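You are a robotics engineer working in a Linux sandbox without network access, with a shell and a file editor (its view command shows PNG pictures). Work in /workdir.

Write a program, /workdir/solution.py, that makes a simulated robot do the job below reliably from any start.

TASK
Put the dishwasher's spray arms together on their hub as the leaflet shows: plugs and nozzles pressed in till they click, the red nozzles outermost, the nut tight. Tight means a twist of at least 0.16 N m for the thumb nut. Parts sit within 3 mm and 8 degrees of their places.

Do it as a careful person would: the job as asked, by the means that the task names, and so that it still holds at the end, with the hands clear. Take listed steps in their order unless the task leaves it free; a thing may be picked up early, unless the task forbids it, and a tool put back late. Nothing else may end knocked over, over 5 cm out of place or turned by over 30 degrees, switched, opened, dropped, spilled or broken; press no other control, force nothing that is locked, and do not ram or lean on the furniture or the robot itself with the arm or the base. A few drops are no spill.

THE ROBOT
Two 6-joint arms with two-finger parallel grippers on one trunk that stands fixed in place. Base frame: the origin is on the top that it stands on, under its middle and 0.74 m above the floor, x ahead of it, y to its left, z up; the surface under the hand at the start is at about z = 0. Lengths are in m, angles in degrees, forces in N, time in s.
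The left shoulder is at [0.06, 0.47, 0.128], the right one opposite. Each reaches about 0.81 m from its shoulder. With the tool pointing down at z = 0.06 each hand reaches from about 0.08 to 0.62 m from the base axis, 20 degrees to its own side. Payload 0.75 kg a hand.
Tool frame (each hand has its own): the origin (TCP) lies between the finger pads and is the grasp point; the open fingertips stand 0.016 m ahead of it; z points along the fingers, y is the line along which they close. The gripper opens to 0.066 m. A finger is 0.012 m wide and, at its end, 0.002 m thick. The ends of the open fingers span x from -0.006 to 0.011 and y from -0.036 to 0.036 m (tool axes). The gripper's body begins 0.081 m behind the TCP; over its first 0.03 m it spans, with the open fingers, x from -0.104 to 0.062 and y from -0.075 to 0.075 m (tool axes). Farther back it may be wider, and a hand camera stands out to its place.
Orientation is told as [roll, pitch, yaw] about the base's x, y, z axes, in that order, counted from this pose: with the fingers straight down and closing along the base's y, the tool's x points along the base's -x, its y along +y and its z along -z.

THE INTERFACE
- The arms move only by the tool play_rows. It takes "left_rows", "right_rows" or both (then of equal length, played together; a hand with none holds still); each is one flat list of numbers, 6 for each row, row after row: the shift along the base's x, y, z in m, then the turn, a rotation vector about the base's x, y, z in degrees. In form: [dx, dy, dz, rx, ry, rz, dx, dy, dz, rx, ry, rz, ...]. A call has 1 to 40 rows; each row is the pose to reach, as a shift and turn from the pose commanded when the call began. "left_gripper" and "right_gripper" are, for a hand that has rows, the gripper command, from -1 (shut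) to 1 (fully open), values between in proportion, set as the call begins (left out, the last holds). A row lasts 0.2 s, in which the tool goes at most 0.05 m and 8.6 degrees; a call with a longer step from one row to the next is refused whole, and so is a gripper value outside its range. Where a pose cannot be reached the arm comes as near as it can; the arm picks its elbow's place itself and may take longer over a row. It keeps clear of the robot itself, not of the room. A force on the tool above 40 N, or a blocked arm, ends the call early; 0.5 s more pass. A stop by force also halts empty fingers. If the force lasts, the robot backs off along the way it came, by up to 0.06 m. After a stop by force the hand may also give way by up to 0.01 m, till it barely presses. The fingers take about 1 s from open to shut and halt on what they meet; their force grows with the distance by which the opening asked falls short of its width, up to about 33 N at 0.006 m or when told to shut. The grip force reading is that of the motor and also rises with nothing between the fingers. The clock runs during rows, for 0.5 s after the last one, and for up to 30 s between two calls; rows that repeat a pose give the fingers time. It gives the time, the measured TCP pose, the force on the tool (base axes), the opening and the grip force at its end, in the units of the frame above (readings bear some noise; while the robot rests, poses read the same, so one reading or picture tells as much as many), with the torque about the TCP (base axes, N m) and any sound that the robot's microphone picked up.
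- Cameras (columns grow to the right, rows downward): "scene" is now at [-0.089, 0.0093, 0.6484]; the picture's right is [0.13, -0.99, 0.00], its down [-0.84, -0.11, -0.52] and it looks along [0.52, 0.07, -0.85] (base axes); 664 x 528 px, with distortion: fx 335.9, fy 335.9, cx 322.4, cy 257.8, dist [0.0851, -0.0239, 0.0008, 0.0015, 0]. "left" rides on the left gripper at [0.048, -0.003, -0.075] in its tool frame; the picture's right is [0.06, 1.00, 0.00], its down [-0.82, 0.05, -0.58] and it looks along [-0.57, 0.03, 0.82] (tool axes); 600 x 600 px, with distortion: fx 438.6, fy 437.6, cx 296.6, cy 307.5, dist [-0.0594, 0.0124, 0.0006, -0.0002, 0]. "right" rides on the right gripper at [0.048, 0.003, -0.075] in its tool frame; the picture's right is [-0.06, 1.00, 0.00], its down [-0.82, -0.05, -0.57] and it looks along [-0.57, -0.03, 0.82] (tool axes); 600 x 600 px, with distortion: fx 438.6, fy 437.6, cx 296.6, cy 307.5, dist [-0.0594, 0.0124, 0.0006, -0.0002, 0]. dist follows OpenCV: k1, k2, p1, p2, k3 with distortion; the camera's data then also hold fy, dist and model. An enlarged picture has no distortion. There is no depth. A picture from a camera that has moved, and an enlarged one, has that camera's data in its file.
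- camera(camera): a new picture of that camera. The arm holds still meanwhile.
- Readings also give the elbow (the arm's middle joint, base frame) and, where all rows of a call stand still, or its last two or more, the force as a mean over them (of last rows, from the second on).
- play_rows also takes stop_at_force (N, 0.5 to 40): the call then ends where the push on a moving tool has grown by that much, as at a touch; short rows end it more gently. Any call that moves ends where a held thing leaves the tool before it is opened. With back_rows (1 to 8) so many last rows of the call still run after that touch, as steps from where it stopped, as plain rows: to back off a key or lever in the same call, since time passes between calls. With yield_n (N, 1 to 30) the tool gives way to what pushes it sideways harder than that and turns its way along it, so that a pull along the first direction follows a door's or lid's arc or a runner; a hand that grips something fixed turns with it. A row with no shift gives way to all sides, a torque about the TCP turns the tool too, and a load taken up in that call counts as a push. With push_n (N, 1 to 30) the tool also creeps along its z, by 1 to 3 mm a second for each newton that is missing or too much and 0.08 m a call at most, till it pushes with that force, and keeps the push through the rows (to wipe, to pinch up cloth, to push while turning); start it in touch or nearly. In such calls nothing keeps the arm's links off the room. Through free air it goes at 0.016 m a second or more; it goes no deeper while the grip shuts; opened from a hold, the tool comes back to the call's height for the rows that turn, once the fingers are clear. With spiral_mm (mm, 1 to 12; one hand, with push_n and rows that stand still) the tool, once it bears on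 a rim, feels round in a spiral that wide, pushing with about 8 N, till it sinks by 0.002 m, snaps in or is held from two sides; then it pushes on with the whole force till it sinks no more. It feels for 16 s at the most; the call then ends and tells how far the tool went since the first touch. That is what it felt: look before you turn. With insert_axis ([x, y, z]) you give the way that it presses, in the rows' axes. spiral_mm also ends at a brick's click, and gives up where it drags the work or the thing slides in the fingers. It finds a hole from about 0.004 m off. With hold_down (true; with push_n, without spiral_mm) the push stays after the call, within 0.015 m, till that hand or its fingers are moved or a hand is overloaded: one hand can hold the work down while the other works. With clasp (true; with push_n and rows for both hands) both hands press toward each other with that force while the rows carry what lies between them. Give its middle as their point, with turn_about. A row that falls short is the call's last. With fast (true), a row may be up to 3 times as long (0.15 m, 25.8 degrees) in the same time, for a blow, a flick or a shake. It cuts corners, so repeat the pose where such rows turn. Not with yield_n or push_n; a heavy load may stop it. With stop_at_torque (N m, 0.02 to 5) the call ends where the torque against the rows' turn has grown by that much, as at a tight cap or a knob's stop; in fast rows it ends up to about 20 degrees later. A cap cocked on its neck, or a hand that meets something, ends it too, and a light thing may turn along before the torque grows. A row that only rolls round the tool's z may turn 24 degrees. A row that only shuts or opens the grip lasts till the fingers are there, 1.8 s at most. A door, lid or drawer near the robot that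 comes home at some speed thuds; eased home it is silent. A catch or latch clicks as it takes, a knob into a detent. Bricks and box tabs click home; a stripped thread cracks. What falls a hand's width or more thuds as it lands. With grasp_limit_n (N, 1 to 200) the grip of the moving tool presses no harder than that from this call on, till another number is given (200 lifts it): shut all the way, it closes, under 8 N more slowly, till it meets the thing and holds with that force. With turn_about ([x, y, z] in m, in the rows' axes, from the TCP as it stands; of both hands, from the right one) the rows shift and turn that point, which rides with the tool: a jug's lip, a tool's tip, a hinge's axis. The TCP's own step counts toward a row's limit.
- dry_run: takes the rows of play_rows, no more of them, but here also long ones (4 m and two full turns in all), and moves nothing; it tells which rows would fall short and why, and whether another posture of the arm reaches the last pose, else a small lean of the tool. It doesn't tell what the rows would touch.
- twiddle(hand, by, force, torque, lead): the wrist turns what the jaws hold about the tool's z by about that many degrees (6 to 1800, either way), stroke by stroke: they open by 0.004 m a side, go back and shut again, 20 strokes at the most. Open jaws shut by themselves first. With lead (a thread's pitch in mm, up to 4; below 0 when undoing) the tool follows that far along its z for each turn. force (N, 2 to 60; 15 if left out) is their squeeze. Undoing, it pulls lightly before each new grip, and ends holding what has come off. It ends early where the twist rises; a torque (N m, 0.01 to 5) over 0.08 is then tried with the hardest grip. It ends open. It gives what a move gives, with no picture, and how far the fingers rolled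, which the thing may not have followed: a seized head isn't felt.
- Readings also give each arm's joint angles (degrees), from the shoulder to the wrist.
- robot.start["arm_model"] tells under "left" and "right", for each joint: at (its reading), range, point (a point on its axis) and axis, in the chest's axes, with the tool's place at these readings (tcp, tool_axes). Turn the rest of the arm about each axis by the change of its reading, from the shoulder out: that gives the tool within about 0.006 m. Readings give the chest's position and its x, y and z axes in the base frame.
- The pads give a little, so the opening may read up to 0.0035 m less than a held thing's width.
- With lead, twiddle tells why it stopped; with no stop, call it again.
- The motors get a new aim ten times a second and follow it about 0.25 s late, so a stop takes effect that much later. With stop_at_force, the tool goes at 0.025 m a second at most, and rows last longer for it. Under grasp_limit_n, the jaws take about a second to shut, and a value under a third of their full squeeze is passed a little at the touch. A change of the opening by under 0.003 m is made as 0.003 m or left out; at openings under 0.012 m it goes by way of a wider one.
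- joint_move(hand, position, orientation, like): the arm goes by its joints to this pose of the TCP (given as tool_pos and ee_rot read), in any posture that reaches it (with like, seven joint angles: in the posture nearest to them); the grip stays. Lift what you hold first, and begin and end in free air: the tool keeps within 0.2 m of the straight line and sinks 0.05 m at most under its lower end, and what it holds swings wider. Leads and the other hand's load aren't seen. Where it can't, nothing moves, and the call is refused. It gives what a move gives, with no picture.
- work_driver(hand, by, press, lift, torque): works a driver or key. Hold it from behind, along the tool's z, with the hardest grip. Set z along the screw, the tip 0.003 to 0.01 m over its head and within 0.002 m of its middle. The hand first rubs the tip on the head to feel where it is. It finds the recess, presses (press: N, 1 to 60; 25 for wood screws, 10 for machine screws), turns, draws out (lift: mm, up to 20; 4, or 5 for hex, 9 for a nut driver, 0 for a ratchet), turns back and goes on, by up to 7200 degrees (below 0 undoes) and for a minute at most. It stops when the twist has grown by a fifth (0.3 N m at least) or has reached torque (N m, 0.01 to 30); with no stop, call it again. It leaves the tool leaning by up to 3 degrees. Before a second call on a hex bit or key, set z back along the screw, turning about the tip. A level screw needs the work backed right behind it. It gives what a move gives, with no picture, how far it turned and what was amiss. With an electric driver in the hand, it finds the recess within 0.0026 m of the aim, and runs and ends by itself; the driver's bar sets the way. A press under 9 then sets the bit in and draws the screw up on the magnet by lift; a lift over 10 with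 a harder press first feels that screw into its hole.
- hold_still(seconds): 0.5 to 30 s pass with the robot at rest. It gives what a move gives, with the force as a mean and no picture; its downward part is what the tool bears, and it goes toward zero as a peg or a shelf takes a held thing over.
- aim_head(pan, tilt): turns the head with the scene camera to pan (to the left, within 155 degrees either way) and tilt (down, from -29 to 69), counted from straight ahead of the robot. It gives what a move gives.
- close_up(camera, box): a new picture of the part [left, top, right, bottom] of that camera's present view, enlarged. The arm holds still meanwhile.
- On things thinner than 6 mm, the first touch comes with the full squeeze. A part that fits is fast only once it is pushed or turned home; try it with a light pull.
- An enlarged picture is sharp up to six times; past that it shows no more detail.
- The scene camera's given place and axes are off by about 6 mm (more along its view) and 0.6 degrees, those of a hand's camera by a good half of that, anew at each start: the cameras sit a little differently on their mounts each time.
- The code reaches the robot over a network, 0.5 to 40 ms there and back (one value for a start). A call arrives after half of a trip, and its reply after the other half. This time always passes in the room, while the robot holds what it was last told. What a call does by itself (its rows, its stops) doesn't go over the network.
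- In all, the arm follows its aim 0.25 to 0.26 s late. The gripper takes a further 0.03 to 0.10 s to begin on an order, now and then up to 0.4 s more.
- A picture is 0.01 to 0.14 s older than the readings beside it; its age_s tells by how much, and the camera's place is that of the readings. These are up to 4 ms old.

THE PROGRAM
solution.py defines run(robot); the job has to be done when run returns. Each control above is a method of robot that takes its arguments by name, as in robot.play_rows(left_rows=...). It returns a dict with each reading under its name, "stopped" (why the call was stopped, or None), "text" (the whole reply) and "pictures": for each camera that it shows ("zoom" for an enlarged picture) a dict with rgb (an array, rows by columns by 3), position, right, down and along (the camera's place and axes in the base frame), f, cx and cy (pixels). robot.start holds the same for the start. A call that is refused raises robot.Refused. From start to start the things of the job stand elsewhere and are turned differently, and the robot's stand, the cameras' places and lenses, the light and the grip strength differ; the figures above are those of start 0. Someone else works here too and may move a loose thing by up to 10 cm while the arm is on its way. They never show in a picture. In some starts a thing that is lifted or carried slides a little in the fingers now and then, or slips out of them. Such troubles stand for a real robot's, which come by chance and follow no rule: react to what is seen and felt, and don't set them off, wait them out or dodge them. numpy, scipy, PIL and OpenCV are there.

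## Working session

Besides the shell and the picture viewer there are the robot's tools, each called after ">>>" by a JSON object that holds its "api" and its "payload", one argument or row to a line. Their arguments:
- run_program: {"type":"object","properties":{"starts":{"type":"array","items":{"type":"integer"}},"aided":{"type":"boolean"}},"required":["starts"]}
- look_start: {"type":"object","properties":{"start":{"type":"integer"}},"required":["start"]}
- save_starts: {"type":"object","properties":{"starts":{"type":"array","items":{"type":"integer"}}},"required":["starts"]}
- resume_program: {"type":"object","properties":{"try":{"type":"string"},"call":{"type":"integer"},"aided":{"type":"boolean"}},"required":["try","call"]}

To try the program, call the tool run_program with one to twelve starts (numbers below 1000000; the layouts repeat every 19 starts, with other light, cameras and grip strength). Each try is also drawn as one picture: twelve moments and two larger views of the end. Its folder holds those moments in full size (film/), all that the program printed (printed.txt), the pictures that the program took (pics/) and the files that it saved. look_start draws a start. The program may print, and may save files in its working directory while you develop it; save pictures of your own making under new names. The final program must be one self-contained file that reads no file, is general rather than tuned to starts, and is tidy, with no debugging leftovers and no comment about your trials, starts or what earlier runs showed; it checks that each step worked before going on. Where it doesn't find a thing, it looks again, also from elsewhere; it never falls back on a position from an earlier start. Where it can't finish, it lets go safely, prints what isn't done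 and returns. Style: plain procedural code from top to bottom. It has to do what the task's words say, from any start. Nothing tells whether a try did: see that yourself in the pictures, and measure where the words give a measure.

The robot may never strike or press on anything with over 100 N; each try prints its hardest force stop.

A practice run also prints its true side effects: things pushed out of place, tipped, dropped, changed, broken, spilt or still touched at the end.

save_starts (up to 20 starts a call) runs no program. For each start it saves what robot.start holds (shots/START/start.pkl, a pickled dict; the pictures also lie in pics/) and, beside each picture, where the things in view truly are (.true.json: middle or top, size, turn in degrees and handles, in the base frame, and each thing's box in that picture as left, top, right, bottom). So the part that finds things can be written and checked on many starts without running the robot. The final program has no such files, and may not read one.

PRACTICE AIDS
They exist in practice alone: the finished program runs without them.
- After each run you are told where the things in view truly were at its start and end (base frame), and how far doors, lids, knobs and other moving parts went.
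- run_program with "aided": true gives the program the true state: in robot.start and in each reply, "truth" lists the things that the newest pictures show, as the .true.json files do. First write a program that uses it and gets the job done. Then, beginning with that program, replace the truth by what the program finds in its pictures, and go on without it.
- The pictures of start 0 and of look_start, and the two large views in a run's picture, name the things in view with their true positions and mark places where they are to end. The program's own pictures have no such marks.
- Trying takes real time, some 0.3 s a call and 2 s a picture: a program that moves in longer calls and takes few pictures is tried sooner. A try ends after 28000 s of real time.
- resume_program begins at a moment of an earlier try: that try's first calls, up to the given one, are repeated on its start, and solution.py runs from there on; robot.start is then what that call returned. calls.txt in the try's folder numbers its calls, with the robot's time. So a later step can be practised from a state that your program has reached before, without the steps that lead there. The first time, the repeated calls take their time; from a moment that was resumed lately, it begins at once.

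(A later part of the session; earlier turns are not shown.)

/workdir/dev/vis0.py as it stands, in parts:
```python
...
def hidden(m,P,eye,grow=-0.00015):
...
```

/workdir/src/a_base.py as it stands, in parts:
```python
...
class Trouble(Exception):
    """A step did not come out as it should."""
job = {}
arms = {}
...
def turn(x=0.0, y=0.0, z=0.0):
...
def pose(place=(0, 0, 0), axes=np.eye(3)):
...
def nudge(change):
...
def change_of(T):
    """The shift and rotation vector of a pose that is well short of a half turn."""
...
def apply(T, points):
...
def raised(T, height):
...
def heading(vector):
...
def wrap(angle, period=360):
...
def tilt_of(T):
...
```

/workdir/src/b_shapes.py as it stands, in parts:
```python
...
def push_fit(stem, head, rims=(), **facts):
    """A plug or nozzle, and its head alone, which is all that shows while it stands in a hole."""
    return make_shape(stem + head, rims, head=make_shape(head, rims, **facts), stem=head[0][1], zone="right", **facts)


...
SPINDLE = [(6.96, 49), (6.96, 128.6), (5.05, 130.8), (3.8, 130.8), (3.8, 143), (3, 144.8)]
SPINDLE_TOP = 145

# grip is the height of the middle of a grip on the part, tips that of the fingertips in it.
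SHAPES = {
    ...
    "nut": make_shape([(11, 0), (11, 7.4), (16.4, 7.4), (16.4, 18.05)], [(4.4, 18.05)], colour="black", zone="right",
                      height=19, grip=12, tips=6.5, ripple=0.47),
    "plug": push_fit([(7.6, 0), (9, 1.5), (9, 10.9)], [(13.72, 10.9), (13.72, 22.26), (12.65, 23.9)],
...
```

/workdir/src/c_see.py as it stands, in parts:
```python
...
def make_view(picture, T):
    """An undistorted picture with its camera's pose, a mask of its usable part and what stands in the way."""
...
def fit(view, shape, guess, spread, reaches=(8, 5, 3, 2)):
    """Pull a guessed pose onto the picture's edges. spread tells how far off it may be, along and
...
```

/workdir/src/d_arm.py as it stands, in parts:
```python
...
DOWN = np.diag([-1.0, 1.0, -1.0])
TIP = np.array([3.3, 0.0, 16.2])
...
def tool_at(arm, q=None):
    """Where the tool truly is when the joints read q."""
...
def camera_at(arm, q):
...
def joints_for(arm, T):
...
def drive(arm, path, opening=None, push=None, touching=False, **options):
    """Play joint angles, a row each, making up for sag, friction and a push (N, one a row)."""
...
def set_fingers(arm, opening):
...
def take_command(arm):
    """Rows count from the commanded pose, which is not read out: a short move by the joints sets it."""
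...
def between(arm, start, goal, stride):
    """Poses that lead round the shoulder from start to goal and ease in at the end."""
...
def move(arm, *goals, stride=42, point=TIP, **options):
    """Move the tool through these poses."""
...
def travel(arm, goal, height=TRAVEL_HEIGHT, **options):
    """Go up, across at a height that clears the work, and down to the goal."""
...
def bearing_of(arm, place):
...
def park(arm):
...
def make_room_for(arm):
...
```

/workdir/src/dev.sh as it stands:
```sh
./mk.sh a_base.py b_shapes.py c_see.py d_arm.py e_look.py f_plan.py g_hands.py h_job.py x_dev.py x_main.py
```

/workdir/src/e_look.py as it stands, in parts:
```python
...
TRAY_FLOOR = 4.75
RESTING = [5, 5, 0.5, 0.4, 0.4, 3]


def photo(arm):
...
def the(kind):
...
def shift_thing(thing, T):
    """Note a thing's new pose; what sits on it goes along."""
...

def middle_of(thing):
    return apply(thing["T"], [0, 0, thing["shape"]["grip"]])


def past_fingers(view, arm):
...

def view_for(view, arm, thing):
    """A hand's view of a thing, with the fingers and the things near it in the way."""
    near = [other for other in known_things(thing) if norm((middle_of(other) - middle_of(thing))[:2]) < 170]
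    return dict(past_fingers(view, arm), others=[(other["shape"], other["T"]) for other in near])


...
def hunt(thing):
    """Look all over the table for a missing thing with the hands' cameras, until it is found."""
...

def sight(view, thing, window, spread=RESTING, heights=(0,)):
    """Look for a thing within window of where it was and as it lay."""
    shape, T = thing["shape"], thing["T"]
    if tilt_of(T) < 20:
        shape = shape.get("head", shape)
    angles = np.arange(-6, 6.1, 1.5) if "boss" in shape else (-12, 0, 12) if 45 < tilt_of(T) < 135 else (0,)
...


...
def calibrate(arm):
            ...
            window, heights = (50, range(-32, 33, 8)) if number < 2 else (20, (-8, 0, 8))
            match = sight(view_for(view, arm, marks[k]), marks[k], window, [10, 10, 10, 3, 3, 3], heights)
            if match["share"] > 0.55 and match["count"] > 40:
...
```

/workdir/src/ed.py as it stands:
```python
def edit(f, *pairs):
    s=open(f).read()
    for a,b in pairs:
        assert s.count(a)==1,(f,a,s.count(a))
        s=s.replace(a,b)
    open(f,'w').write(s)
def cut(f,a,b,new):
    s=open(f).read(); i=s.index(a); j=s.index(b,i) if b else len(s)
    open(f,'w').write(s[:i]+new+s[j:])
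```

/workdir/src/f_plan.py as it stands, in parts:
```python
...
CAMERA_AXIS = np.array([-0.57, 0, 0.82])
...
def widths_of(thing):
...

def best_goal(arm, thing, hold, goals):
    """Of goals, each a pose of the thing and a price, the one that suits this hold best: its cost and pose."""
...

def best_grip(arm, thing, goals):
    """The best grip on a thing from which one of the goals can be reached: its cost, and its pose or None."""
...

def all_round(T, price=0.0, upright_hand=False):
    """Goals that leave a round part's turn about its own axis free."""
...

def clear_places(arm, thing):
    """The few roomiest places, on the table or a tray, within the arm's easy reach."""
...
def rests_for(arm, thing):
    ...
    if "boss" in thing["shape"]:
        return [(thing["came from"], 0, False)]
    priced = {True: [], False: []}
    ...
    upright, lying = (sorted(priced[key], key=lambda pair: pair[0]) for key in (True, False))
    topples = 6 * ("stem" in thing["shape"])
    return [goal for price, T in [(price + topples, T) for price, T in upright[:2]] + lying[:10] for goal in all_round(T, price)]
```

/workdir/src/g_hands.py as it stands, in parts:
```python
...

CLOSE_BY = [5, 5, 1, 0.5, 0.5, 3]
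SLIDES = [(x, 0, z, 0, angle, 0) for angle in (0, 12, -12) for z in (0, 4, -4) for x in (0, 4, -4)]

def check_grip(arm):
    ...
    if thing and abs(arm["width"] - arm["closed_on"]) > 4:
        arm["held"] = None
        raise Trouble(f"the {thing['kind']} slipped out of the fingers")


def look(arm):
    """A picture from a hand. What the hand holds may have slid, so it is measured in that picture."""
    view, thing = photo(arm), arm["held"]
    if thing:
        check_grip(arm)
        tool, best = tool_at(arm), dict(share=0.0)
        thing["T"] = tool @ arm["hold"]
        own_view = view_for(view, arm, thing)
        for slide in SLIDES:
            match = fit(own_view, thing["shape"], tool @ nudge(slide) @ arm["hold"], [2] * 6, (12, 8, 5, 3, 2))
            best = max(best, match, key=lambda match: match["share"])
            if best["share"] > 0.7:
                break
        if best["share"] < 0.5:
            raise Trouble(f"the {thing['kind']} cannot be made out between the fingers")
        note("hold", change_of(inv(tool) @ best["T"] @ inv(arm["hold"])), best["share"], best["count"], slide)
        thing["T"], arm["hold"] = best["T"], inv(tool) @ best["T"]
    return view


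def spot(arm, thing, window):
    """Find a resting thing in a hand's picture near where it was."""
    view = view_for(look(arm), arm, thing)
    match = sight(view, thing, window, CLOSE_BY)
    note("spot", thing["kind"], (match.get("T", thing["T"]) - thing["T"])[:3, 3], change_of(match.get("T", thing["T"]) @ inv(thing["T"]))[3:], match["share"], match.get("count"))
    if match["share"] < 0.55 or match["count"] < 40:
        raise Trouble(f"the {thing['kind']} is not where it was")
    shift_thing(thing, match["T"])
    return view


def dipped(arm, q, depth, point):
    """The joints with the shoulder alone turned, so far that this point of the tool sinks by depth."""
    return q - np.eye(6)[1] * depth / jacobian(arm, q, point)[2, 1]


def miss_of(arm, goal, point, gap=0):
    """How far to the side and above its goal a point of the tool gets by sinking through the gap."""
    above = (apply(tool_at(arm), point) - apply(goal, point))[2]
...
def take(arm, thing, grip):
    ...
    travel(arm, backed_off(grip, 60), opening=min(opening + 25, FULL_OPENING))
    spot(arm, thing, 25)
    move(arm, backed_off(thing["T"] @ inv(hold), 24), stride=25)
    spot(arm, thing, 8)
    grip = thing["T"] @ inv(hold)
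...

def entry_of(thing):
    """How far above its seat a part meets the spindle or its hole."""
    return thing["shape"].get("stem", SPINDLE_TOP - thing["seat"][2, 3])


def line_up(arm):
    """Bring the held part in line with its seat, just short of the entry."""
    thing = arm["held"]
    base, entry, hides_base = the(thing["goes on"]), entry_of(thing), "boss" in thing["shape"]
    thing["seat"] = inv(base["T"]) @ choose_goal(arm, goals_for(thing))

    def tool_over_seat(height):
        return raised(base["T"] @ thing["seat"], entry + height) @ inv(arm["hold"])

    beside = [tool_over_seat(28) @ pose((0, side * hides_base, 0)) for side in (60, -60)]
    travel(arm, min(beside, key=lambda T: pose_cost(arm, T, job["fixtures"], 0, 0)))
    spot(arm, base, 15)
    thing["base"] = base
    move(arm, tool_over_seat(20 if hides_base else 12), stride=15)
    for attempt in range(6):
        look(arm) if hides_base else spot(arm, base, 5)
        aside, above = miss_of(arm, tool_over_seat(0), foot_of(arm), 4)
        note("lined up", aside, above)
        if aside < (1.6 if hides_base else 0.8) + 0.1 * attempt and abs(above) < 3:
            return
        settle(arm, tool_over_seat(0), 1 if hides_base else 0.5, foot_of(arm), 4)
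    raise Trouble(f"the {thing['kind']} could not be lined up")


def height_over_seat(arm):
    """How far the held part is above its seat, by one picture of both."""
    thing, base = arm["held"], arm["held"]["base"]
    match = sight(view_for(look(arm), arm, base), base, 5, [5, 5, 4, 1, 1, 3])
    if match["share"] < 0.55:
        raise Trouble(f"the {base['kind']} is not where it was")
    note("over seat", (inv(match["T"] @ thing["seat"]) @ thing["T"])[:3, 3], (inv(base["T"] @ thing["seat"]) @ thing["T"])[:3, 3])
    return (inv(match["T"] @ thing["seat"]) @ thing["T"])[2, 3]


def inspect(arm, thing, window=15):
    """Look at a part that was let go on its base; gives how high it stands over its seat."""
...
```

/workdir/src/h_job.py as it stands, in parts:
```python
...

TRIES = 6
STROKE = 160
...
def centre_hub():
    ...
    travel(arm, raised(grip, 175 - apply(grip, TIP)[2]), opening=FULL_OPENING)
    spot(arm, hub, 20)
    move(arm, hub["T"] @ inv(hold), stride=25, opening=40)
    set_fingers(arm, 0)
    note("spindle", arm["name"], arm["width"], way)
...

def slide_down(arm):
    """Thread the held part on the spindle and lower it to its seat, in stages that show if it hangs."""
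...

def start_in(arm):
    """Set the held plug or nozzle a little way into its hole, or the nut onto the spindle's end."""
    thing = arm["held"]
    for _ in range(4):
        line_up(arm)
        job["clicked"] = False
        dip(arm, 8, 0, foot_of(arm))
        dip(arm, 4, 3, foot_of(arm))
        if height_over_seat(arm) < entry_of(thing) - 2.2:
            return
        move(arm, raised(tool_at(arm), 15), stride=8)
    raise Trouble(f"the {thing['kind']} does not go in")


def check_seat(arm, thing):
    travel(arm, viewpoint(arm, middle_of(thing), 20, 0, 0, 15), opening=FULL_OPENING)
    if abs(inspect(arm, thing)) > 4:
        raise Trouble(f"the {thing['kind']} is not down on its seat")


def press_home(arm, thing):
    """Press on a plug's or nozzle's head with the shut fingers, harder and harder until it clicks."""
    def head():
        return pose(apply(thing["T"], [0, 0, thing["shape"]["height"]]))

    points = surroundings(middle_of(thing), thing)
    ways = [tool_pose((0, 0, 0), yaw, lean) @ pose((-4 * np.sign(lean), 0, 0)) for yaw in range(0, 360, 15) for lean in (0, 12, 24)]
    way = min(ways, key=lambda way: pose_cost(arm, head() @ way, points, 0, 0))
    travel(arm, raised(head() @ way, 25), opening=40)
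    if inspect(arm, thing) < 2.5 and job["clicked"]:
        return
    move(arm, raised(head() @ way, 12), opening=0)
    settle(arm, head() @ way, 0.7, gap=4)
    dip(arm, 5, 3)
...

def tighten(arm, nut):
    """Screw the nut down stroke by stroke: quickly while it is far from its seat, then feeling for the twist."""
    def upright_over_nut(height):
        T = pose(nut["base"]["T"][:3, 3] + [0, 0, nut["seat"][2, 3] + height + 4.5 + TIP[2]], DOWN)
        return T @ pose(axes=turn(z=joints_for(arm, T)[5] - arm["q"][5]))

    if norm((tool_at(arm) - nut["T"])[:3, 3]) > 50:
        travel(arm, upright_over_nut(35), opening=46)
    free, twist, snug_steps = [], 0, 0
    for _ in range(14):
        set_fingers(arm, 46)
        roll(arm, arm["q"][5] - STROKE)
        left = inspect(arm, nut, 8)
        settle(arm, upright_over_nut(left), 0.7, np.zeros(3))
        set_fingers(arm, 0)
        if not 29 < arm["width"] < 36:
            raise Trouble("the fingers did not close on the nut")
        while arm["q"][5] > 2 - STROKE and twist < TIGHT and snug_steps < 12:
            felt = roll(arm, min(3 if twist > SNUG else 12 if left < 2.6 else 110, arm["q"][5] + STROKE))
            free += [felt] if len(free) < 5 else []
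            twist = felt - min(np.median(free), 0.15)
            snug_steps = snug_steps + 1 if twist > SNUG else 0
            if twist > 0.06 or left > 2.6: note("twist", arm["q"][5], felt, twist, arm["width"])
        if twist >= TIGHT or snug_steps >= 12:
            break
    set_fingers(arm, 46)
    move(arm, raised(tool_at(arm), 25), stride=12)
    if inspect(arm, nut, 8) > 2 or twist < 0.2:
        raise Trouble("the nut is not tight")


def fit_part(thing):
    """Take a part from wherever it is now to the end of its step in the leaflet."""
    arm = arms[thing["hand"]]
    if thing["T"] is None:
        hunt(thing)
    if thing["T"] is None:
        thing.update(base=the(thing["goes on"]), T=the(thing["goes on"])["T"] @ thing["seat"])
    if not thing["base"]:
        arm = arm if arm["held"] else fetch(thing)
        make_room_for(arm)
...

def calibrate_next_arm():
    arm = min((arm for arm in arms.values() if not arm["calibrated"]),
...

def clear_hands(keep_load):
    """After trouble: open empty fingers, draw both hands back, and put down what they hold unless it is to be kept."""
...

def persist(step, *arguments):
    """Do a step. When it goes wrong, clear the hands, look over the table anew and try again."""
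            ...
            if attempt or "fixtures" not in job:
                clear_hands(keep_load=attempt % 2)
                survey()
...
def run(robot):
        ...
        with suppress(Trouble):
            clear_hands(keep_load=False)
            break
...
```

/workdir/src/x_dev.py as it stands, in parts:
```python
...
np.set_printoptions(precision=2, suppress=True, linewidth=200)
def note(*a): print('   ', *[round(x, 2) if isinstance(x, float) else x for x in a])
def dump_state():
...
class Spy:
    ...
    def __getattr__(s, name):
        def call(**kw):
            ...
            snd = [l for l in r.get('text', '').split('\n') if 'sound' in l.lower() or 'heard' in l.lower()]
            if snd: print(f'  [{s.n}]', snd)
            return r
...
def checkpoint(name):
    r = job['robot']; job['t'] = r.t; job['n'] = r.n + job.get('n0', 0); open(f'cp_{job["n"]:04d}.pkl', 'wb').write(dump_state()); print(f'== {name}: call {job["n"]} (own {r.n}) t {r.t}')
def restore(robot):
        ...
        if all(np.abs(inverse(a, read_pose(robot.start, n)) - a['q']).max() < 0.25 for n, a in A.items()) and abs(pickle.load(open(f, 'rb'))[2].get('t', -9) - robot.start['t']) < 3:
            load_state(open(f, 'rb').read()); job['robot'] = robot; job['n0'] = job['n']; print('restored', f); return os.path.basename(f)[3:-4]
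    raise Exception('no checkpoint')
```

```bash
cd /workdir/src; python3 - <<'E'
from ed import *
import re
edit('b_shapes.py',
('height=19, grip=12, tips=6.5, ripple=0.47),','height=19, grip=12, tips=6.5, entry=14, ripple=0.47),'),
('stem=head[0][1], zone','entry=head[0][1], zone'),
('SPINDLE_TOP = 145','SPINDLE_TOP, SPINDLE_STEP = 145, 130'),
('''# grip is the height of the middle of a grip on the part, tips that of the fingertips in it.''',
'''# grip is the height of the middle of a grip on the part, tips that of the fingertips in it, entry how far
# above its seat it first meets what it goes on, and ripple how far its rim waves in and out.'''))
edit('e_look.py',
('''def view_for(view, arm, thing):
    """A hand's view of a thing, with the fingers and the things near it in the way."""
''','''def view_for(view, thing):
    """A view of a thing, with the things near it in the way."""
'''),
('return dict(past_fingers(view, arm), others=','return dict(view, others='),
('''    shape, T = thing["shape"], thing["T"]
    if tilt_of(T) < 20:
        shape = shape.get''','''    shape, T, view = thing["shape"], thing["T"], view_for(view, thing)
    if tilt_of(T) < 20:
        shape = shape.get'''),
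('sight(view_for(view, arm, marks[k]), marks[k],','sight(past_fingers(view, arm), marks[k],'),
('def sight(view, thing, window, spread=RESTING, heights=(0,)):','def sight(view, thing, window, spread, heights=(0,)):'),
('RESTING = [5, 5, 0.5, 0.4, 0.4, 3]\n',''))
cut('f_plan.py','def best_goal','def best_grip','''def seat_cost(thing, goal, tool):
    """A spray arm goes on across the right arm's line of reach, which brings both its ends within that reach.
    The nut needs an upright hand. Fingers that close across a spray arm hide the least of it."""
    if "boss" in thing["shape"]:
        return (wrap(heading(goal[:3, 0]) - bearing_of(arms["right"], goal[:3, 3]) - 90, 180) / 12) ** 2
    if thing["kind"] == "nut" and tool[2, 2] > -0.997:
        return np.inf
    return 1.5 * abs(tool[:3, 1] @ the(thing["goes on"])["T"][:3, 0]) * (thing["goes on"] != "hub")


def best_goal(arm, thing, hold, goals):
    """Of goals, each a pose of the thing and a price (None on its seat), the best for this hold: its cost and pose."""
    best, points = (np.inf, None), surroundings(np.array([goal[:3, 3] for goal, _ in goals]), thing)
    for goal, price in goals:
        T = goal @ inv(hold)
        price = seat_cost(thing, goal, T) if price is None else price
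        if price < best[0] and T[2, 2] < -0.5 and T[2, :3] @ CAMERA_AXIS < -0.3:
            best = min(best, (price + pose_cost(arm, T, points, *widths_of(thing)), goal), key=lambda pair: pair[0])
    return best


''')
cut('f_plan.py','def all_round','def clear_places','''def all_round(T, price):
    """Goals that leave a part's turn about its own axis free."""
    return [(T @ pose(axes=turn(z=angle)), price) for angle in range(0, 360, 15)]


def goals_for(thing):
    return all_round(the(thing["goes on"])["T"] @ thing["seat"], None)


''')
edit('f_plan.py',('return [(thing["came from"], 0, False)]','return [(thing["came from"], 0)]'),('6 * ("stem" in','6 * ("head" in'))
cut('g_hands.py','def look(arm)','def dipped','''def look(arm):
    """A picture from a hand. What the hand holds may have slid, so it is measured in that picture."""
    view, thing = past_fingers(photo(arm), arm), arm["held"]
    if thing:
        check_grip(arm)
        tool, best = tool_at(arm), dict(share=0.0)
        thing["T"] = tool @ arm["hold"]
        own_view = view_for(view, thing)
        for slide in SLIDES:
            match = fit(own_view, thing["shape"], tool @ nudge(slide) @ arm["hold"], [2] * 6, (12, 8, 5, 3, 2))
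            best = match if match["share"] > best["share"] + 0.03 else best
            if best["share"] > 0.7:
                break
        if best["share"] < 0.5:
            raise Trouble(f"the {thing['kind']} cannot be made out between the fingers")
        note("hold", change_of(inv(tool) @ best["T"] @ inv(arm["hold"])), best["share"], best["count"], slide)
        thing["T"], arm["hold"] = best["T"], inv(tool) @ best["T"]
    return view


def spot(view, thing, window=15):
    """Find a resting thing in a hand's picture near where it was."""
    match = sight(view, thing, window, [5, 5, 1, 0.5, 0.5, 3])
    note("spot", thing["kind"], (match.get("T", thing["T"]) - thing["T"])[:3, 3], change_of(match.get("T", thing["T"]) @ inv(thing["T"]))[3:], match["share"], match.get("count"))
    if match["share"] < 0.55 or match["count"] < 30:
        raise Trouble(f"the {thing['kind']} is not where it was")
    shift_thing(thing, match["T"])


def follow(view, thing):
    """Keep track of a thing that was just seen and may now be mostly hidden."""
    match = fit(view_for(view, thing), thing["shape"], thing["T"], [1.5, 1.5, 2, 0.4, 0.4, 1], (12, 8, 5, 3, 2))
    note("follow", thing["kind"], (match["T"] - thing["T"])[:3, 3], change_of(match["T"] @ inv(thing["T"]))[3:], match["share"], match["count"])
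    if match["share"] > 0.6:
        shift_thing(thing, match["T"])


''')
edit('g_hands.py',('CLOSE_BY = [5, 5, 1, 0.5, 0.5, 3]\n',''),
('spot(arm, thing, 25)','spot(look(arm), thing, 25)'),('spot(arm, thing, 8)','spot(look(arm), thing, 8)'))
cut('g_hands.py','def entry_of',None,'''def entry_of(thing):
    return thing["shape"].get("entry", SPINDLE_TOP - thing["seat"][2, 3])


def height_over_seat(thing):
    return (inv(thing["base"]["T"] @ thing["seat"]) @ thing["T"])[2, 3]


def peeking(arm, T, target, way):
    """The pose shifted on the level until the camera sees the target this way (in the tool's axes)."""
    eye, ray = apply(T, arm["mount"][:3, 3]), T[:3, :3] @ way
    return pose(target - eye - ray * (target - eye)[2] / ray[2]) @ T


def line_up(arm):
    """Look past the held part at its seat, then bring it in line with that, just short of the entry."""
    thing, hub = arm["held"], the("hub")
    base, entry, hides_base = the(thing["goes on"]), entry_of(thing), "boss" in thing["shape"]
    thing["seat"] = inv(base["T"]) @ choose_goal(arm, goals_for(thing))

    def tool_over_seat(height):
        return raised(base["T"] @ thing["seat"], entry + height) @ inv(arm["hold"])

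    ways = [(-0.3, 0.5, 1), (-0.3, -0.5, 1)] if hides_base else [(-0.2, 0, 1), (-0.3, 0, 1)]
    peeks = [peeking(arm, tool_over_seat(26), apply(tool_over_seat(0), foot_of(arm)), way) for way in ways]
    points = surroundings(base["T"][:3, 3], thing)
    travel(arm, min(peeks, key=lambda T: pose_cost(arm, T, points, 0, 0) // 2))
    view = look(arm)
    spot(view, hub if thing["kind"] == "nut" else base)
    if thing["kind"] == "nut":
        spot(view, base)
        thing["seat"][:2, 3] = apply(inv(base["T"]) @ hub["T"], [0, 0, SPINDLE_TOP])[:2]
        note("nut seat", thing["seat"][:3, 3])
    thing["base"] = base
    move(arm, tool_over_seat(20 if hides_base else 12), stride=15)
    for attempt in range(7):
        settle(arm, tool_over_seat(0), 1 if hides_base else 0.5, foot_of(arm), 4)
        view = look(arm)
        if not hides_base:
            follow(view, base)
        aside, above = miss_of(arm, tool_over_seat(0), foot_of(arm), 4)
        note("lined up", aside, above)
        if aside < (1.4 if hides_base else 0.8) + 0.1 * attempt and abs(above) < 3:
            return
    raise Trouble(f"the {thing['kind']} could not be lined up")


def inspect(arm, thing, find_base=spot):
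    """Look at a part that was let go on its base; gives how high it stands over its seat."""
    view, shape = look(arm), thing["shape"].get("head", thing["shape"])
    find_base(view, thing["base"])
    view, seat = view_for(view, thing), thing["base"]["T"] @ thing["seat"]
    matches = [fit(view, shape, raised(seat, height), [0.7, 0.7, 2, 2, 2, 3]) for height in range(0, 10, 3)]
    best = max(matches, key=lambda match: match["share"])
    note("inspect", thing["kind"], change_of(inv(seat) @ best["T"]), best["share"], best["count"])
    if best["share"] < 0.5 or tilt_of(inv(seat) @ best["T"]) > 8:
        raise Trouble(f"the {thing['kind']} is not on its seat")
    thing["T"] = best["T"]
    return height_over_seat(thing)
''')
edit('h_job.py',('''    spot(arm, hub, 20)
    move(arm, hub''','''    spot(look(arm), hub, 20)
    move(arm, hub'''),('    spot(arm, hub, 20)\n\n','    spot(look(arm), hub, 20)\n\n'))
cut('h_job.py','def slide_down','def check_seat','''def start_in(arm):
    """Set the held part a little way into its hole or onto the spindle, and see that it has not caught on a rim."""
    thing = arm["held"]
    catches_at = thing["shape"].get("entry", SPINDLE_STEP - thing["seat"][2, 3])
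    for _ in range(4):
        line_up(arm)
        hover, job["clicked"] = tool_at(arm), False
        dip(arm, height_over_seat(thing) - catches_at + 4, 0, foot_of(arm))
        dip(arm, 4 if "entry" in thing["shape"] else 8, 3, foot_of(arm))
        view = look(arm)
        if "boss" not in thing["shape"]:
            follow(view, thing["base"])
        note("started", (inv(thing["base"]["T"] @ thing["seat"]) @ thing["T"])[:3, 3], catches_at)
        if height_over_seat(thing) < catches_at - (3 if "entry" in thing["shape"] else 7):
            return
        move(arm, raised(hover, 6), stride=8)
    raise Trouble(f"the {thing['kind']} does not go onto its seat")


def slide_down(arm):
    """Lower the held part along the spindle to its seat, in stages that show if it hangs."""
    thing = arm["held"]
    goal = thing["base"]["T"] @ thing["seat"] @ inv(arm["hold"])
    for stage in (*range(int(height_over_seat(thing)) - 22, 5, -22), 0):
        path = [joints_for(arm, T) for T in between(arm, tool_at(arm), raised(goal, stage), 10)]
        bear_down(arm, path, 3) if stage == 0 else drive(arm, path, touching=True)
        check_grip(arm)
        note("stage", stage, (tool_at(arm) - goal)[:3, 3])
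        if (tool_at(arm) - goal)[2, 3] > stage + 7:
            raise Trouble(f"the {thing['kind']} hangs on the spindle")


''')
cut('h_job.py','def tighten','def calibrate_next_arm','''def tighten(arm, nut):
    """Screw the nut down stroke by stroke: quickly while it is far from its seat, then feeling for the twist."""
    def upright_over_nut():
        T = pose(nut["T"][:3, 3] + [0, 0, 4.5 + TIP[2]], DOWN)
        return T @ pose(axes=turn(z=joints_for(arm, T)[5] - arm["q"][5]))

    travel(arm, raised(upright_over_nut(), 35), opening=46)
    inspect(arm, nut)
    move(arm, raised(upright_over_nut(), 10), stride=15)
    free, twist, snug_steps = [], 0, 0
    for _ in range(14):
        roll(arm, arm["q"][5] - STROKE)
        left = inspect(arm, nut, follow)
        settle(arm, upright_over_nut(), 0.7, np.zeros(3))
        set_fingers(arm, 0)
        if not 29 < arm["width"] < 36:
            raise Trouble("the fingers did not close on the nut")
        dip(arm, 0.5, 2)
        while arm["q"][5] > 2 - STROKE and twist < TIGHT and snug_steps < 12:
            felt = roll(arm, min(3 if twist > SNUG else 12 if left < 3.5 else 110, arm["q"][5] + STROKE))
            free += [felt] if len(free) < 5 else []
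            twist = felt - min(np.median(free), 0.15)
            snug_steps = snug_steps + 1 if twist > SNUG else 0
            if twist > 0.06 or left > 3.5: note("twist", arm["q"][5], felt, twist, arm["width"])
        set_fingers(arm, 46)
        if twist >= TIGHT or snug_steps >= 12:
            break
    move(arm, raised(tool_at(arm), 35), stride=12)
    if inspect(arm, nut) > 2.5 or twist < 0.2:
        raise Trouble("the nut is not tight")


def fit_part(thing):
    """Take a part from wherever it is now to the end of its step in the leaflet."""
    arm = arms[thing["hand"]]
    if thing["T"] is None:
        hunt(thing)
    if thing["T"] is None:
        thing.update(base=the(thing["goes on"]), T=the(thing["goes on"])["T"] @ thing["seat"])
    if not thing["base"]:
        arm = arm if arm["held"] else fetch(thing)
        make_room_for(arm)
        start_in(arm)
        if "entry" not in thing["shape"]:
            slide_down(arm)
        let_go(arm)
        move(arm, backed_off(tool_at(arm), 25), stride=12)
    make_room_for(arm)
    finish = tighten if thing["kind"] == "nut" else press_home if "head" in thing["shape"] else check_seat
    finish(arm, thing)
    thing["done"], job["clicked"] = True, False


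''')
cut('h_job.py','def clear_hands','def persist','''def clear_hands(afresh):
    """After trouble, open empty fingers and draw both hands back. To start the step afresh,
    also put down what they hold and stop trusting that its part is on its seat."""
    for arm in arms.values():
        with suppress(Trouble):
            check_grip(arm)
        if arm["held"]:
            arm["held"]["base"] = None
        elif arm["width"] < 55:
            set_fingers(arm, arm["width"] + 10)
        if arm["aim"] is None:
            take_command(arm)
        park(arm)
    for arm in arms.values():
        if arm["held"] and afresh:
            set_down(arm, rests_for(arm, arm["held"]))
            park(arm)
    for thing in things:
        if thing["base"] and not thing["done"]:
            thing.update(T=thing["base"]["T"] @ thing["seat"], base=None if afresh else thing["base"])


''')
edit('h_job.py',('clear_hands(keep_load=attempt % 2)','clear_hands(afresh=attempt % 2 == 0)'),('clear_hands(keep_load=False)','clear_hands(afresh=True)'),('TRIES = 6','TRIES = 8'))
edit('g_hands.py',('''        arm["held"] = None
        raise Trouble(f"the {thing['kind']} slipped''','''        arm["held"] = thing["base"] = None
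        raise Trouble(f"the {thing['kind']} slipped'''))
edit('x_dev.py',
("def note(*a): print('   ', *[round(x, 2) if isinstance(x, float) else x for x in a])",
"""NOTES = [None]
def note(*a):
    print('   ', *([f'[{job["robot"].n}]'] if NOTES[0] else []), *[round(x, 2) if isinstance(x, float) else x for x in a], file=NOTES[0], flush=True)"""),
("if snd: print(f'  [{s.n}]', snd)","if snd: note(snd)"),
("print(f'== {name}: call {job[\"n\"]} (own {r.n}) t {r.t}')","note(f'== {name}: call {job[\"n\"]} t {r.t}')"),
("job['robot'] = robot; job['n0']","the('nut').update({'goes on': 'narrow arm'} | ({} if the('nut')['base'] else {'seat': pose((0, 0, 25))})); job['robot'] = robot; job['n0']"))
open('x_main.py','w').write('''_run, _set_up, _print = run, set_up, print
def set_up(robot):
    if not restore(robot): _set_up(robot)
def print(*a, **k):
    _print(*a, **k)
    if not k: _print(*a, file=NOTES[0], flush=True)
def run(robot):
    robot = Spy(robot); NOTES[0] = open('notes.txt', 'w')
    try: _run(robot)
    finally: robot.save()
''')
E
sh dev.sh; grep -n "stem" *.py | grep -v "^t\|^x_"; grep -n "spot(\|view_for(" [a-h]_*.py | grep -v "^g_hands.*def"
```

```text
b_shapes.py:54:def push_fit(stem, head, rims=(), **facts):
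b_shapes.py:56:    return make_shape(stem + head, rims, head=make_shape(head, rims, **facts), entry=head[0][1], zone="right", **facts)
e_look.py:38:def view_for(view, thing):
e_look.py:172:    shape, T, view = thing["shape"], thing["T"], view_for(view, thing)
g_hands.py:22:        own_view = view_for(view, thing)
g_hands.py:46:    match = fit(view_for(view, thing), thing["shape"], thing["T"], [1.5, 1.5, 2, 0.4, 0.4, 1], (12, 8, 5, 3, 2))
g_hands.py:92:    spot(look(arm), thing, 25)
g_hands.py:94:    spot(look(arm), thing, 8)
g_hands.py:205:    spot(view, hub if thing["kind"] == "nut" else base)
g_hands.py:207:        spot(view, base)
g_hands.py:228:    view, seat = view_for(view, thing), thing["base"]["T"] @ thing["seat"]
h_job.py:50:    spot(look(arm), hub, 20)
h_job.py:70:    spot(look(arm), hub, 20)
```

```bash
cd /workdir/src; python3 - <<'E'
from ed import *
edit('e_look.py',('''def middle_of(thing):''','''def seat_of(thing):
    return the(thing["goes on"])["T"] @ thing["seat"]


def middle_of(thing):'''))
edit('f_plan.py',('all_round(the(thing["goes on"])["T"] @ thing["seat"], None)','all_round(seat_of(thing), None)'))
edit('g_hands.py',('arm["held"] = thing["base"] = None','arm["held"] = None'),
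('(inv(thing["base"]["T"] @ thing["seat"]) @ thing["T"])[2, 3]','(inv(seat_of(thing)) @ thing["T"])[2, 3]'),
('raised(base["T"] @ thing["seat"], entry + height)','raised(seat_of(thing), entry + height)'),
('    thing["base"] = base\n',''),
('thing["base"]["T"] @ thing["seat"]','seat_of(thing)'))
edit('h_job.py',('follow(view, thing["base"])','follow(view, the(thing["goes on"]))'),
('(inv(thing["base"]["T"] @ thing["seat"]) @ thing["T"])','(inv(seat_of(thing)) @ thing["T"])'),
('catches_at - (3 if','catches_at - (2.4 if'),
('goal = thing["base"]["T"] @ thing["seat"] @ inv','goal = seat_of(thing) @ inv'),
('T=the(thing["goes on"])["T"] @ thing["seat"])','T=seat_of(thing))'),
('''        let_go(arm)
        move(arm, backed_off(tool_at(arm), 25)''','''        let_go(arm)
        thing["base"] = the(thing["goes on"])
        move(arm, backed_off(tool_at(arm), 25)'''),
('''        if arm["held"]:
            arm["held"]["base"] = None
        elif arm["width"] < 55:''','''        if not arm["held"] and arm["width"] < 55:'''),
('T=thing["base"]["T"] @ thing["seat"], base','T=seat_of(thing), base'))
E
sh dev.sh; cat > t17.py <<'E'
import sys; sys.path.insert(0,'/workdir/src')
from lib import *
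use('a_base.py','b_shapes.py','c_see.py','d_arm.py','e_look.py','f_plan.py','g_hands.py','h_job.py','x_dev.py')
for run,ns in (('023_start0',(110,117,282,289,312,319)),('023_start9',(409,434,441))):
    st,L=load(run); P=[l for l in L if l['state']]
    for n in ns:
        l=[l for l in P if l['n']>=n][0]; load_state(l['state']); arm=arms[l['kw']['camera']]; v=past_fingers(make_view(picture(l),camera_at(arm,arm['q'])),arm)
        job['robot']=type('R',(),dict(camera=lambda s,camera:{'pictures':{camera:picture(l)}}))()
        t=the('hub'); T=t['T']
        try: spot(look(arm),t); print(apply(t['T'],[0,0,145])-apply(T,[0,0,145]))
        except Trouble as e: print(e)
E
python3 t17.py
```

```text
    hold [-0.11 -0.07  0.03  0.08  0.01 -0.05] 0.93 257 (0, 0, 0, 0, 0, 0)
    spot hub [ 0.28 -0.19  0.52] [-0.25 -0.13 -0.  ] 0.86 230
[-0.04  0.45  0.52]
    hold [-0.   -0.    0.   -0.   -0.    0.01] 0.92 255 (0, 0, 0, 0, 0, 0)
    spot hub [-3.42 -0.76 -1.76] [ 0.34 -0.23 -0.  ] 0.86 230
[-3.99 -1.61 -1.76]
    hold [-0.7  -0.01  2.65 -1.48  0.17 -0.65] 0.76 161 (0, 0, 0, 0, 0, 0)
    spot hub [ 0.43 -0.24  0.23] [-0.2  -0.07 -0.  ] 0.81 141
[0.26 0.27 0.23]
    hold [-0.02 -0.    0.01 -0.06 -0.01 -0.  ] 0.77 165 (0, 0, 0, 0, 0, 0)
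    spot hub [-3.57 -0.96 -1.36] [ 0.32 -0.21 -0.  ] 0.76 111
[-4.1  -1.77 -1.36]
    hold [-0.86 -0.1   0.52 -1.5   0.11 -0.02] 0.78 159 (0, 0, 0, 0, 0, 0)
    spot hub [-6.35  2.01  1.07] [-0.68  0.08 -0.  ] 0.57 100
[-6.14  3.73  1.06]
    hold [-0.02 -0.    0.   -0.01  0.    0.01] 0.78 159 (0, 0, 0, 0, 0, 0)
    spot hub [-3.15 -1.12 -1.63] [ 0.31 -0.31  0.  ] 0.81 129
[-3.95 -1.91 -1.63]
    hold [ 1.06 -0.03 -1.51 -0.13  0.21  0.  ] 0.94 63 (0, 0, 0, 0, 0, 0)
    spot hub [-0.1   0.35  0.18] [ 0.07 -0.15  0.  ] 0.71 106
[-0.49  0.17  0.19]
    hold [ 0.68  0.03 -1.14 -0.14  0.41  0.01] 0.9 61 (0, 0, 0, 0, 0, 0)
    spot hub [-0.42 -0.05  0.06] [ 0.02 -0.01 -0.  ] 0.8 102
[-0.45 -0.09  0.06]
    hold [ 0.65  0.03 -1.17 -0.07  0.51  0.  ] 0.91 62 (0, 0, 0, 0, 0, 0)
    spot hub [3.32 0.51 1.06] [ 0.15  0.14 -0.  ] 0.8 96
[3.68 0.14 1.06]
```

>>> {"api": "resume_program", "payload": {
  "try": "023_start13",
  "call": 249,
  "aided": true
}}

```text
start 13: the program ran to its end; ended at 1301 s after 528 calls; force stops 0; side effects: none; picture: runs/024_start13/film.png
truly, at the start (base frame, m): spray arm hub middle [0.309, 0.037, 0.073], turned -87.0 degrees; bearing ring middle [0.27, 0.243, 0.01], turned -87.0 degrees; wide wash arm middle [0.333, 0.409, 0.019], turned 3.0 degrees; spacer bush middle [0.391, 0.267, 0.015], turned 19.0 degrees; narrow rinse arm middle [0.337, 0.324, 0.016], turned 3.0 degrees; flush plug middle [0.43, -0.168, 0.017], turned -79.0 degrees; flush plug middle [0.446, -0.247, 0.017], turned -79.0 degrees; white nozzle middle [0.248, -0.205, 0.018], turned -79.0 degrees; white nozzle middle [0.264, -0.284, 0.018], turned -79.0 degrees; white nozzle middle [0.368, -0.344, 0.018], turned -79.0 degrees; white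 nozzle middle [0.337, -0.187, 0.018], turned -79.0 degrees; red nozzle middle [0.235, -0.383, 0.014], turned 84.0 degrees; red nozzle middle [0.353, -0.266, 0.018], turned -79.0 degrees; thumb nut middle [0.462, -0.325, 0.015], turned -79.0 degrees; nozzle tray middle [0.363, -0.269, 0.007], turned -79.0 degrees; spray arm tray middle [0.336, 0.334, 0.006], turned -87.0 degrees
truly, at the end (base frame, m): spray arm hub middle [0.251, -0.043, 0.073], turned -85.0 degrees; bearing ring middle [0.252, -0.043, 0.055], turned -44.0 degrees; wide wash arm middle [0.252, -0.043, 0.073], turned -33.0 degrees; spacer bush middle [0.252, -0.043, 0.097], turned -30.0 degrees; narrow rinse arm middle [0.251, -0.043, 0.118], turned -16.0 degrees; flush plug middle [0.35, -0.108, 0.082], turned -66.0 degrees; flush plug middle [0.153, 0.022, 0.082], turned -24.0 degrees; white nozzle middle [0.298, -0.056, 0.129], turned -66.0 degrees; white nozzle middle [0.276, -0.121, 0.009], turned 106.0 degrees; white nozzle middle [0.205, -0.03, 0.129], turned 62.0 degrees; white nozzle middle [0.631, 0.001, 0.009], turned 20.0 degrees; red nozzle middle [0.235, -0.383, 0.014], turned 4.0 degrees; red nozzle middle [0.353, -0.266, 0.018], turned -79.0 degrees; thumb nut middle [0.251, -0.043, 0.141], turned 60.0 degrees; blue t-shirt middle [0.478, -0.556, 0.049], its own corners (two of the hem, then the upper outer ends) [[0.596, -0.56, 0.007], [0.453, -0.571, 0.006], [0.594, -0.492, 0.006], [0.552, -0.62, 0.006]], the middle of its top edge [0.341, -0.534, 0.009], 12% lying open; spray arm tray middle [0.336, 0.334, 0.006], turned -87.0 degrees
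restored /workdir/runs/023_start13/cp_0249.pkl
Trying again, as the white nozzle does not go onto its seat.
Trying again, as the white nozzle is not on its seat.
Trying again, as the white nozzle is not on its seat.
Trying again, as the narrow arm is not where it was.
Trying again, as the narrow arm is not where it was.
Trying again, as the narrow arm is not where it was.
Trying again, as the narrow arm is not where it was.
Trying again, as the white nozzle is not on its seat.
Trying again, as the white nozzle is not on its seat.
Giving up: the tries are used up.
Not fitted: white nozzle, white nozzle, red nozzle, red nozzle
calls 528 sim 1301.3 real 1761
```

```bash
cd /workdir; sed 's/  */ /g; s/np.float64//g' runs/024_start13/notes.txt | grep -v "survey\|turn " | cut -c1-125 | grep -v "twist" | head -150
```

```text
restored /workdir/runs/023_start13/cp_0249.pkl
 [0] grip nut right 1.03 ((0.0), array([-19.97, 23.08, 98.05, 0.46, 59.36, -5.1 ]))
 [3] spot nut [-0.24 0.77 1.73] [ 0.09 -0.13 0. ] 1.0 98
 [5] spot nut [-0.22 0.05 0.66] [ 0.05 -0.1 -0. ] 0.96 94
 [7] settle 0 0.57 -0.0
 [8] width 32.8 32.8 [ 0.11 0.42 -0.1 ]
 [11] hold [ 0.25 -0.05 0.33 -0.24 -0.33 -0. ] 0.97 68 (0, 0, 0, 0, 0, 0)
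 [11] spot hub [-2.24 0.23 2.14] [ 0.07 -0.25 -0. ] 0.78 162
 [11] spot narrow arm [ 1.06 -0.32 -0.19] [-0.71 -0.06 -1.67] 0.87 150
 [11] nut seat [ 0.61 -1.12 25. ]
 [13] settle 0 0.23 -1.64
 [14] hold [-0.11 0.04 0.12 0.09 -0.02 0. ] 0.96 67 (0, 0, 0, 0, 0, 0)
 [14] follow narrow arm [-0.31 0.36 -0.16] [-0.36 0.12 0.07] 0.88 171
 [14] lined up 0.39 -1.62
 [17] hold [ 0.1 0.26 0.09 0.77 -0.45 0.01] 0.96 67 (0, 0, 0, 0, 0, 0)
 [17] follow narrow arm [ 0.08 -0.19 0.26] [-0.1 -0.05 -0.02] 0.9 174
 [17] started [-0.03 -1.02 6.25] 14
 [22] spot narrow arm [-0.06 -0.15 -0.3 ] [ 0.15 -0.08 -0.01] 0.92 187
 [22] inspect nut [-0.18 -1.44 6.71 -0.8 -1.3 -0. ] 0.98 95
 [25] follow narrow arm [-0.17 0.11 -0.85] [0.53 0.03 0.8 ] 0.81 123
 [25] inspect nut [ 0.01 -1.57 7.33 0.5 0.65 -0. ] 0.96 93
 [29] settle 3 0.43 0.33
 [37] follow narrow arm [0.36 0.05 0.01] [ 0.16 -0.52 0.11] 0.84 109
 [37] inspect nut [ 0.45 -1.74 6.39 1.32 -1.29 0. ] 0.95 93
 [40] settle 2 0.78 -1.14
 [48] follow narrow arm [ 0.08 0.1 -0.3 ] [ 0.1 -0.42 -0.21] 0.84 107
 [48] inspect nut [ 0.07 -1.54 5.08 0.37 1.31 0. ] 0.88 85
 [49] settle 0 0.4 -0.14
 [57] follow narrow arm [ 0.11 -0. 0.1 ] [-0.12 -0.15 0.8 ] 0.79 101
 [57] inspect nut [ 0.03 -2.04 4.47 1.1 -0.23 -0. ] 0.94 91
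 [58] settle 0 0.55 0.84
 [66] follow narrow arm [ 0.06 -0.06 -0.17] [-0.04 -0.18 -1.03] 0.75 96
 [66] inspect nut [-0.02 -1.57 3.03 1.48 1.06 0. ] 0.93 90
 [70] settle 3 0.46 -1.14
 [102] follow narrow arm [ 0.12 -0.8 -1.18] [-0.05 -0.7 0.66] 0.75 95
 [102] inspect nut [ 0.41 -1.53 2.63 1.91 0.38 -0. ] 0.88 85
 [105] settle 2 0.12 -0.95
 [137] follow narrow arm [-0.22 -0.51 -0.42] [-0.09 -0.15 0.49] 0.76 94
 [137] inspect nut [ 0.37 -2.6 2.57 1.83 -0.91 0. ] 0.94 91
 [140] settle 2 0.2 0.1
 [169] spot narrow arm [-0.48 1.36 1.93] [ 0.42 1.87 -1.63] 0.9 184
 [169] inspect nut [ 0.59 -0.97 0.54 0.98 0.39 -0. ] 0.96 93
 [169] == nut: call 418 t 639.0
 [169] grip white nozzle right 1.64 ((0.0), array([-54.97, 7.15, 121.19, 0.46, 52.15, 4.96]))
 [171] spot white nozzle [-0.03 -0.49 1.5 ] [ 0.03 -0.17 -0. ] 0.94 74
 [173] spot white nozzle [0.07 0.3 0.24] [ 0.19 -0.17 0. ] 0.96 76
 [175] settle 0 0.93 -0.47
 [176] width 15.5 16.94 [-1.14 0.73 0.48]
 [179] hold [-0.27 0.02 0.52 0.01 0.36 -0. ] 0.98 53 (0, 0, 0, 0, 0, 0)
 [179] spot narrow arm [ 0.21 -0.03 0.68] [-1.02 1.06 -0.13] 0.92 156
 [181] settle 0 0.24 -0.71
 [182] hold [ 0.09 -0.02 -0.17 -0.15 0.23 0. ] 1.0 54 (0, 0, 0, 0, 0, 0)
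 [182] follow narrow arm [ 0.53 0.19 -0.74] [-0.48 0.26 -0.04] 0.88 120
 [182] lined up 0.6 0.18
 [185] hold [-0.09 0.15 0.18 0.18 -0.44 -0. ] 0.94 48 (0, 0, 0, 0, 0, 0)
 [185] follow narrow arm [-0.38 0.12 0.06] [ 0.43 1.39 -0.07] 0.85 104
 [185] started [ 0.33 -0.06 7.49] 10.1
 [190] spot narrow arm [ 0.39 -0.24 0.17] [-0.81 -1.25 0.96] 0.93 153
 [190] inspect white nozzle [-0.05 -0.04 7.69 0.57 0. -0. ] 0.95 76
 [193] settle 1 0.35 -1.48
 [195] press 8 [ 1.73 -0.05 -2.65] [-2.1, -1.7, 5.1]
 [196] press 12 [ 2.68 -0.43 -3.15] [1.6, 1.4, 9.9]
 [197] press 16 [ 1.73 -0.59 -4.05] [3.4, 5.7, 12.1]
 [198] press 20 [ 3.27 -1.84 -5.04] [-1.1, -3.0, 12.6]
 [199] press 24 [ 3.08 -2.08 -5.13] [0.3, -2.2, 13.0]
 [200] press 28 [ 3.06 -2.3 -5.73] [-0.9, -3.8, 16.3]
 [201] ['heard: snap']
 [201] press 32 [ 2.17 -1.78 -9.29] [-0.1, -2.8, 17.1]
 [204] spot narrow arm [-0.73 0.24 -0.26] [-0.02 -0.18 0.07] 0.94 159
 [204] inspect white nozzle [-0.16 -0.16 1.35 0.27 2.31 0. ] 0.91 72
 [204] == white nozzle: call 453 t 693.4
 [204] grip white nozzle right 1.6 ((0.0), array([-22.52, 8.22, 119.68, 0.46, 52.59, 7.39]))
 [206] spot white nozzle [0.63 0.49 2.19] [-0.03 -0.34 0. ] 0.89 71
 [208] spot white nozzle [ 0. -0.17 0.13] [ 0.11 -0.22 0. ] 0.96 76
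 [210] settle 0 0.69 -0.43
 [211] width 15.7 16.94 [0.31 0.46 0.33]
 [214] hold [-0.18 0.2 0.43 0.64 0.19 -0. ] 0.95 52 (0, 0, 0, 0, 0, 0)
 [214] spot narrow arm [-0.77 -0.57 -0.1 ] [0.11 0.01 0.12] 0.82 105
 [217] settle 1 0.49 -0.1
 [218] hold [ 0.01 -0.01 -0. -0.04 0.03 0. ] 0.98 54 (0, 0, 0, 0, 0, 0)
 [218] follow narrow arm [0.56 0.02 0.61] [0.07 0.2 0.11] 0.8 106
 [218] lined up 0.24 -0.88
 [221] hold [-0.09 -0.01 0.17 0.02 -0.36 -0. ] 0.9 47 (0, 0, 0, 0, 0, 0)
 [221] follow narrow arm [ 1.3 -0.34 -1.95] [-1.15 -0.62 -0.14] 0.77 94
 [221] started [-0.37 0.6 9.02] 10.1
 [224] hold [ 0.08 -0. -0.19 -0.07 0.34 0. ] 0.91 50 (0, 0, 0, 0, 0, 0)
 [224] spot narrow arm [-1.92 -0.74 2.03] [0.71 0.62 0.22] 0.77 102
 [228] settle 2 0.48 -0.8
 [229] hold [ 0.04 -0.01 -0.08 -0.05 0.16 0. ] 0.95 52 (0, 0, 0, 0, 0, 0)
 [229] follow narrow arm [ 0.76 0.67 -0.08] [0.26 0.05 0.15] 0.77 99
 [229] lined up 1.29 -0.78
 [230] settle 0 0.44 -0.41
 [231] hold [-0.02 -0. 0.09 -0.05 -0.2 -0. ] 0.93 51 (0, 0, 0, 0, 0, 0)
 [231] follow narrow arm [-0.41 -0.69 0.29] [ 0.49 -0.77 -0.22] 0.88 119
 [231] lined up 1.23 -0.48
 [234] settle 2 0.51 0.56
 [235] hold [ 0.01 0.01 -0.03 0.1 0.02 -0. ] 0.96 53 (0, 0, 0, 0, 0, 0)
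 [235] follow narrow arm [0.4 0.53 0.13] [ 0.37 -0.29 -0.12] 0.88 115
 [235] lined up 0.62 0.5
 [238] hold [-0.12 -0. 0.24 -0.01 -0.36 -0. ] 0.94 49 (0, 0, 0, 0, 0, 0)
 [238] follow narrow arm [ 1.26 0.13 -1.24] [-1.63 -0.53 0.28] 0.83 101
 [238] started [-0.05 0.62 8.29] 10.1
 [241] hold [-0.01 0.01 -0.01 0.22 0.3 0. ] 0.84 46 (0, 0, 0, 0, 0, 0)
 [241] spot narrow arm [-2.79 0.52 -0.18] [ 0.51 0.67 -0.39] 0.86 67
 [244] settle 1 0.49 -1.08
 [245] hold [ 0.14 -0.02 -0.26 -0.3 0.21 0. ] 0.89 49 (0, 0, 0, 0, 0, 0)
 [245] follow narrow arm [ 1.85 -0.69 1.29] [ 0.49 0.51 -0.05] 0.89 82
 [245] lined up 1.48 -2.67
 [246] settle 0 0.3 -1.11
 [247] hold [-0.01 -0.01 0.04 -0.01 -0.19 -0. ] 0.85 47 (0, 0, 0, 0, 0, 0)
 [247] follow narrow arm [-0.6 -0.11 -0.49] [0.25 0.13 0. ] 0.88 91
 [247] lined up 0.66 -0.87
 [250] hold [-0.06 0. 0.12 0.03 -0.09 -0. ] 0.87 45 (0, 0, 0, 0, 0, 0)
 [250] follow narrow arm [ 0.27 0.51 -1.59] [-1.14 -1.78 0.06] 0.88 81
 [250] started [-0.69 -0.43 9.77] 10.1
 [253] hold [-0.04 0.01 0.06 0.29 -0.05 -0. ] 0.85 47 (0, 0, 0, 0, 0, 0)
 [253] spot narrow arm [-1.48 0.35 1.08] [0.59 0.78 0.73] 0.82 62
 [258] settle 3 0.36 -0.06
 [259] hold [ 0.09 -0.02 -0.15 -0.38 0.28 0. ] 0.87 48 (0, 0, 0, 0, 0, 0)
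 [259] follow narrow arm [ 0.99 -0.3 0.23] [ 0.59 0.83 -0.01] 0.88 81
 [259] lined up 0.72 -0.97
 [262] hold [ 0.07 -0.01 -0.11 -0.16 -0.08 0. ] 0.89 49 (0, 0, 0, 0, 0, 0)
 [262] follow narrow arm [ 0.8 -0.26 -1.46] [-1.15 -1.8 -0.59] 0.94 93
 [262] started [ 0.59 0.69 12.14] 10.1
Trying again, as the white nozzle does not go onto its seat.
 [263] == trouble: call 512 t 781.4
 [270] hold [-0.06 0. 0.1 0.06 -0.18 -0. ] 0.98 54 (0, 0, 0, 0, 0, 0)
 [270] spot narrow arm [ 4.57 -0.78 0.4 ] [-0.03 -0.28 -0.9 ] 0.85 114
 [274] settle 2 0.57 0.24
 [275] hold [ 0.03 -0. -0.06 -0.02 0. 0. ] 0.95 52 (0, 0, 0, 0, 0, 0)
 [275] follow narrow arm [-0.14 -0.66 1.52] [-0.17 -0.22 -0.23] 0.87 117
 [275] lined up 1.0 -0.99
 [277] settle 1 0.38 -0.9
 [278] hold [ 0. 0.01 -0.01 0.13 0.02 0. ] 0.96 53 (0, 0, 0, 0, 0, 0)
 [278] follow narrow arm [0.02 0.13 0.02] [-0.02 -0.16 -0.05] 0.89 116
 [278] lined up 0.37 -0.78
 [281] hold [-0.09 -0.01 0.16 -0.06 -0.21 -0. ] 0.94 49 (0, 0, 0, 0, 0, 0)
 [281] follow narrow arm [ 0.86 -0.34 -1.19] [-1.6 -0.53 -0.05] 0.86 101
 [281] started [-0.15 0.56 8.13] 10.1
 [284] hold [ 0.01 -0.02 2.05 0.09 0.1 0. ] 0.88 49 (0, 0, 0, 0, 0, 0)
 [284] spot narrow arm [-2.77 0.86 -0.01] [0.47 0.68 0.08] 0.85 66
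 [286] settle 0 0.46 -0.43
 [287] hold [-0.04 -0.04 0.04 -0.46 0.37 0. ] 0.91 51 (0, 0, 0, 0, 0, 0)
 [287] follow narrow arm [ 1.66 -0.77 0.94] [ 0.61 0.71 -0.01] 0.91 84
 [287] lined up 1.56 -2.17
 [290] settle 2 0.56 0.37
 [291] hold [-0.05 0.03 0.13 0.2 -0.36 -0. ] 0.91 51 (0, 0, 0, 0, 0, 0)
 [291] follow narrow arm [ 0.09 0.4 -0.67] [0.2 0.13 0.02] 0.98 89
 [291] lined up 0.85 0.71
 [294] hold [-0.12 -0.04 0.01 -0.42 0.48 0. ] 0.88 49 (0, 0, 0, 0, 0, 0)
```

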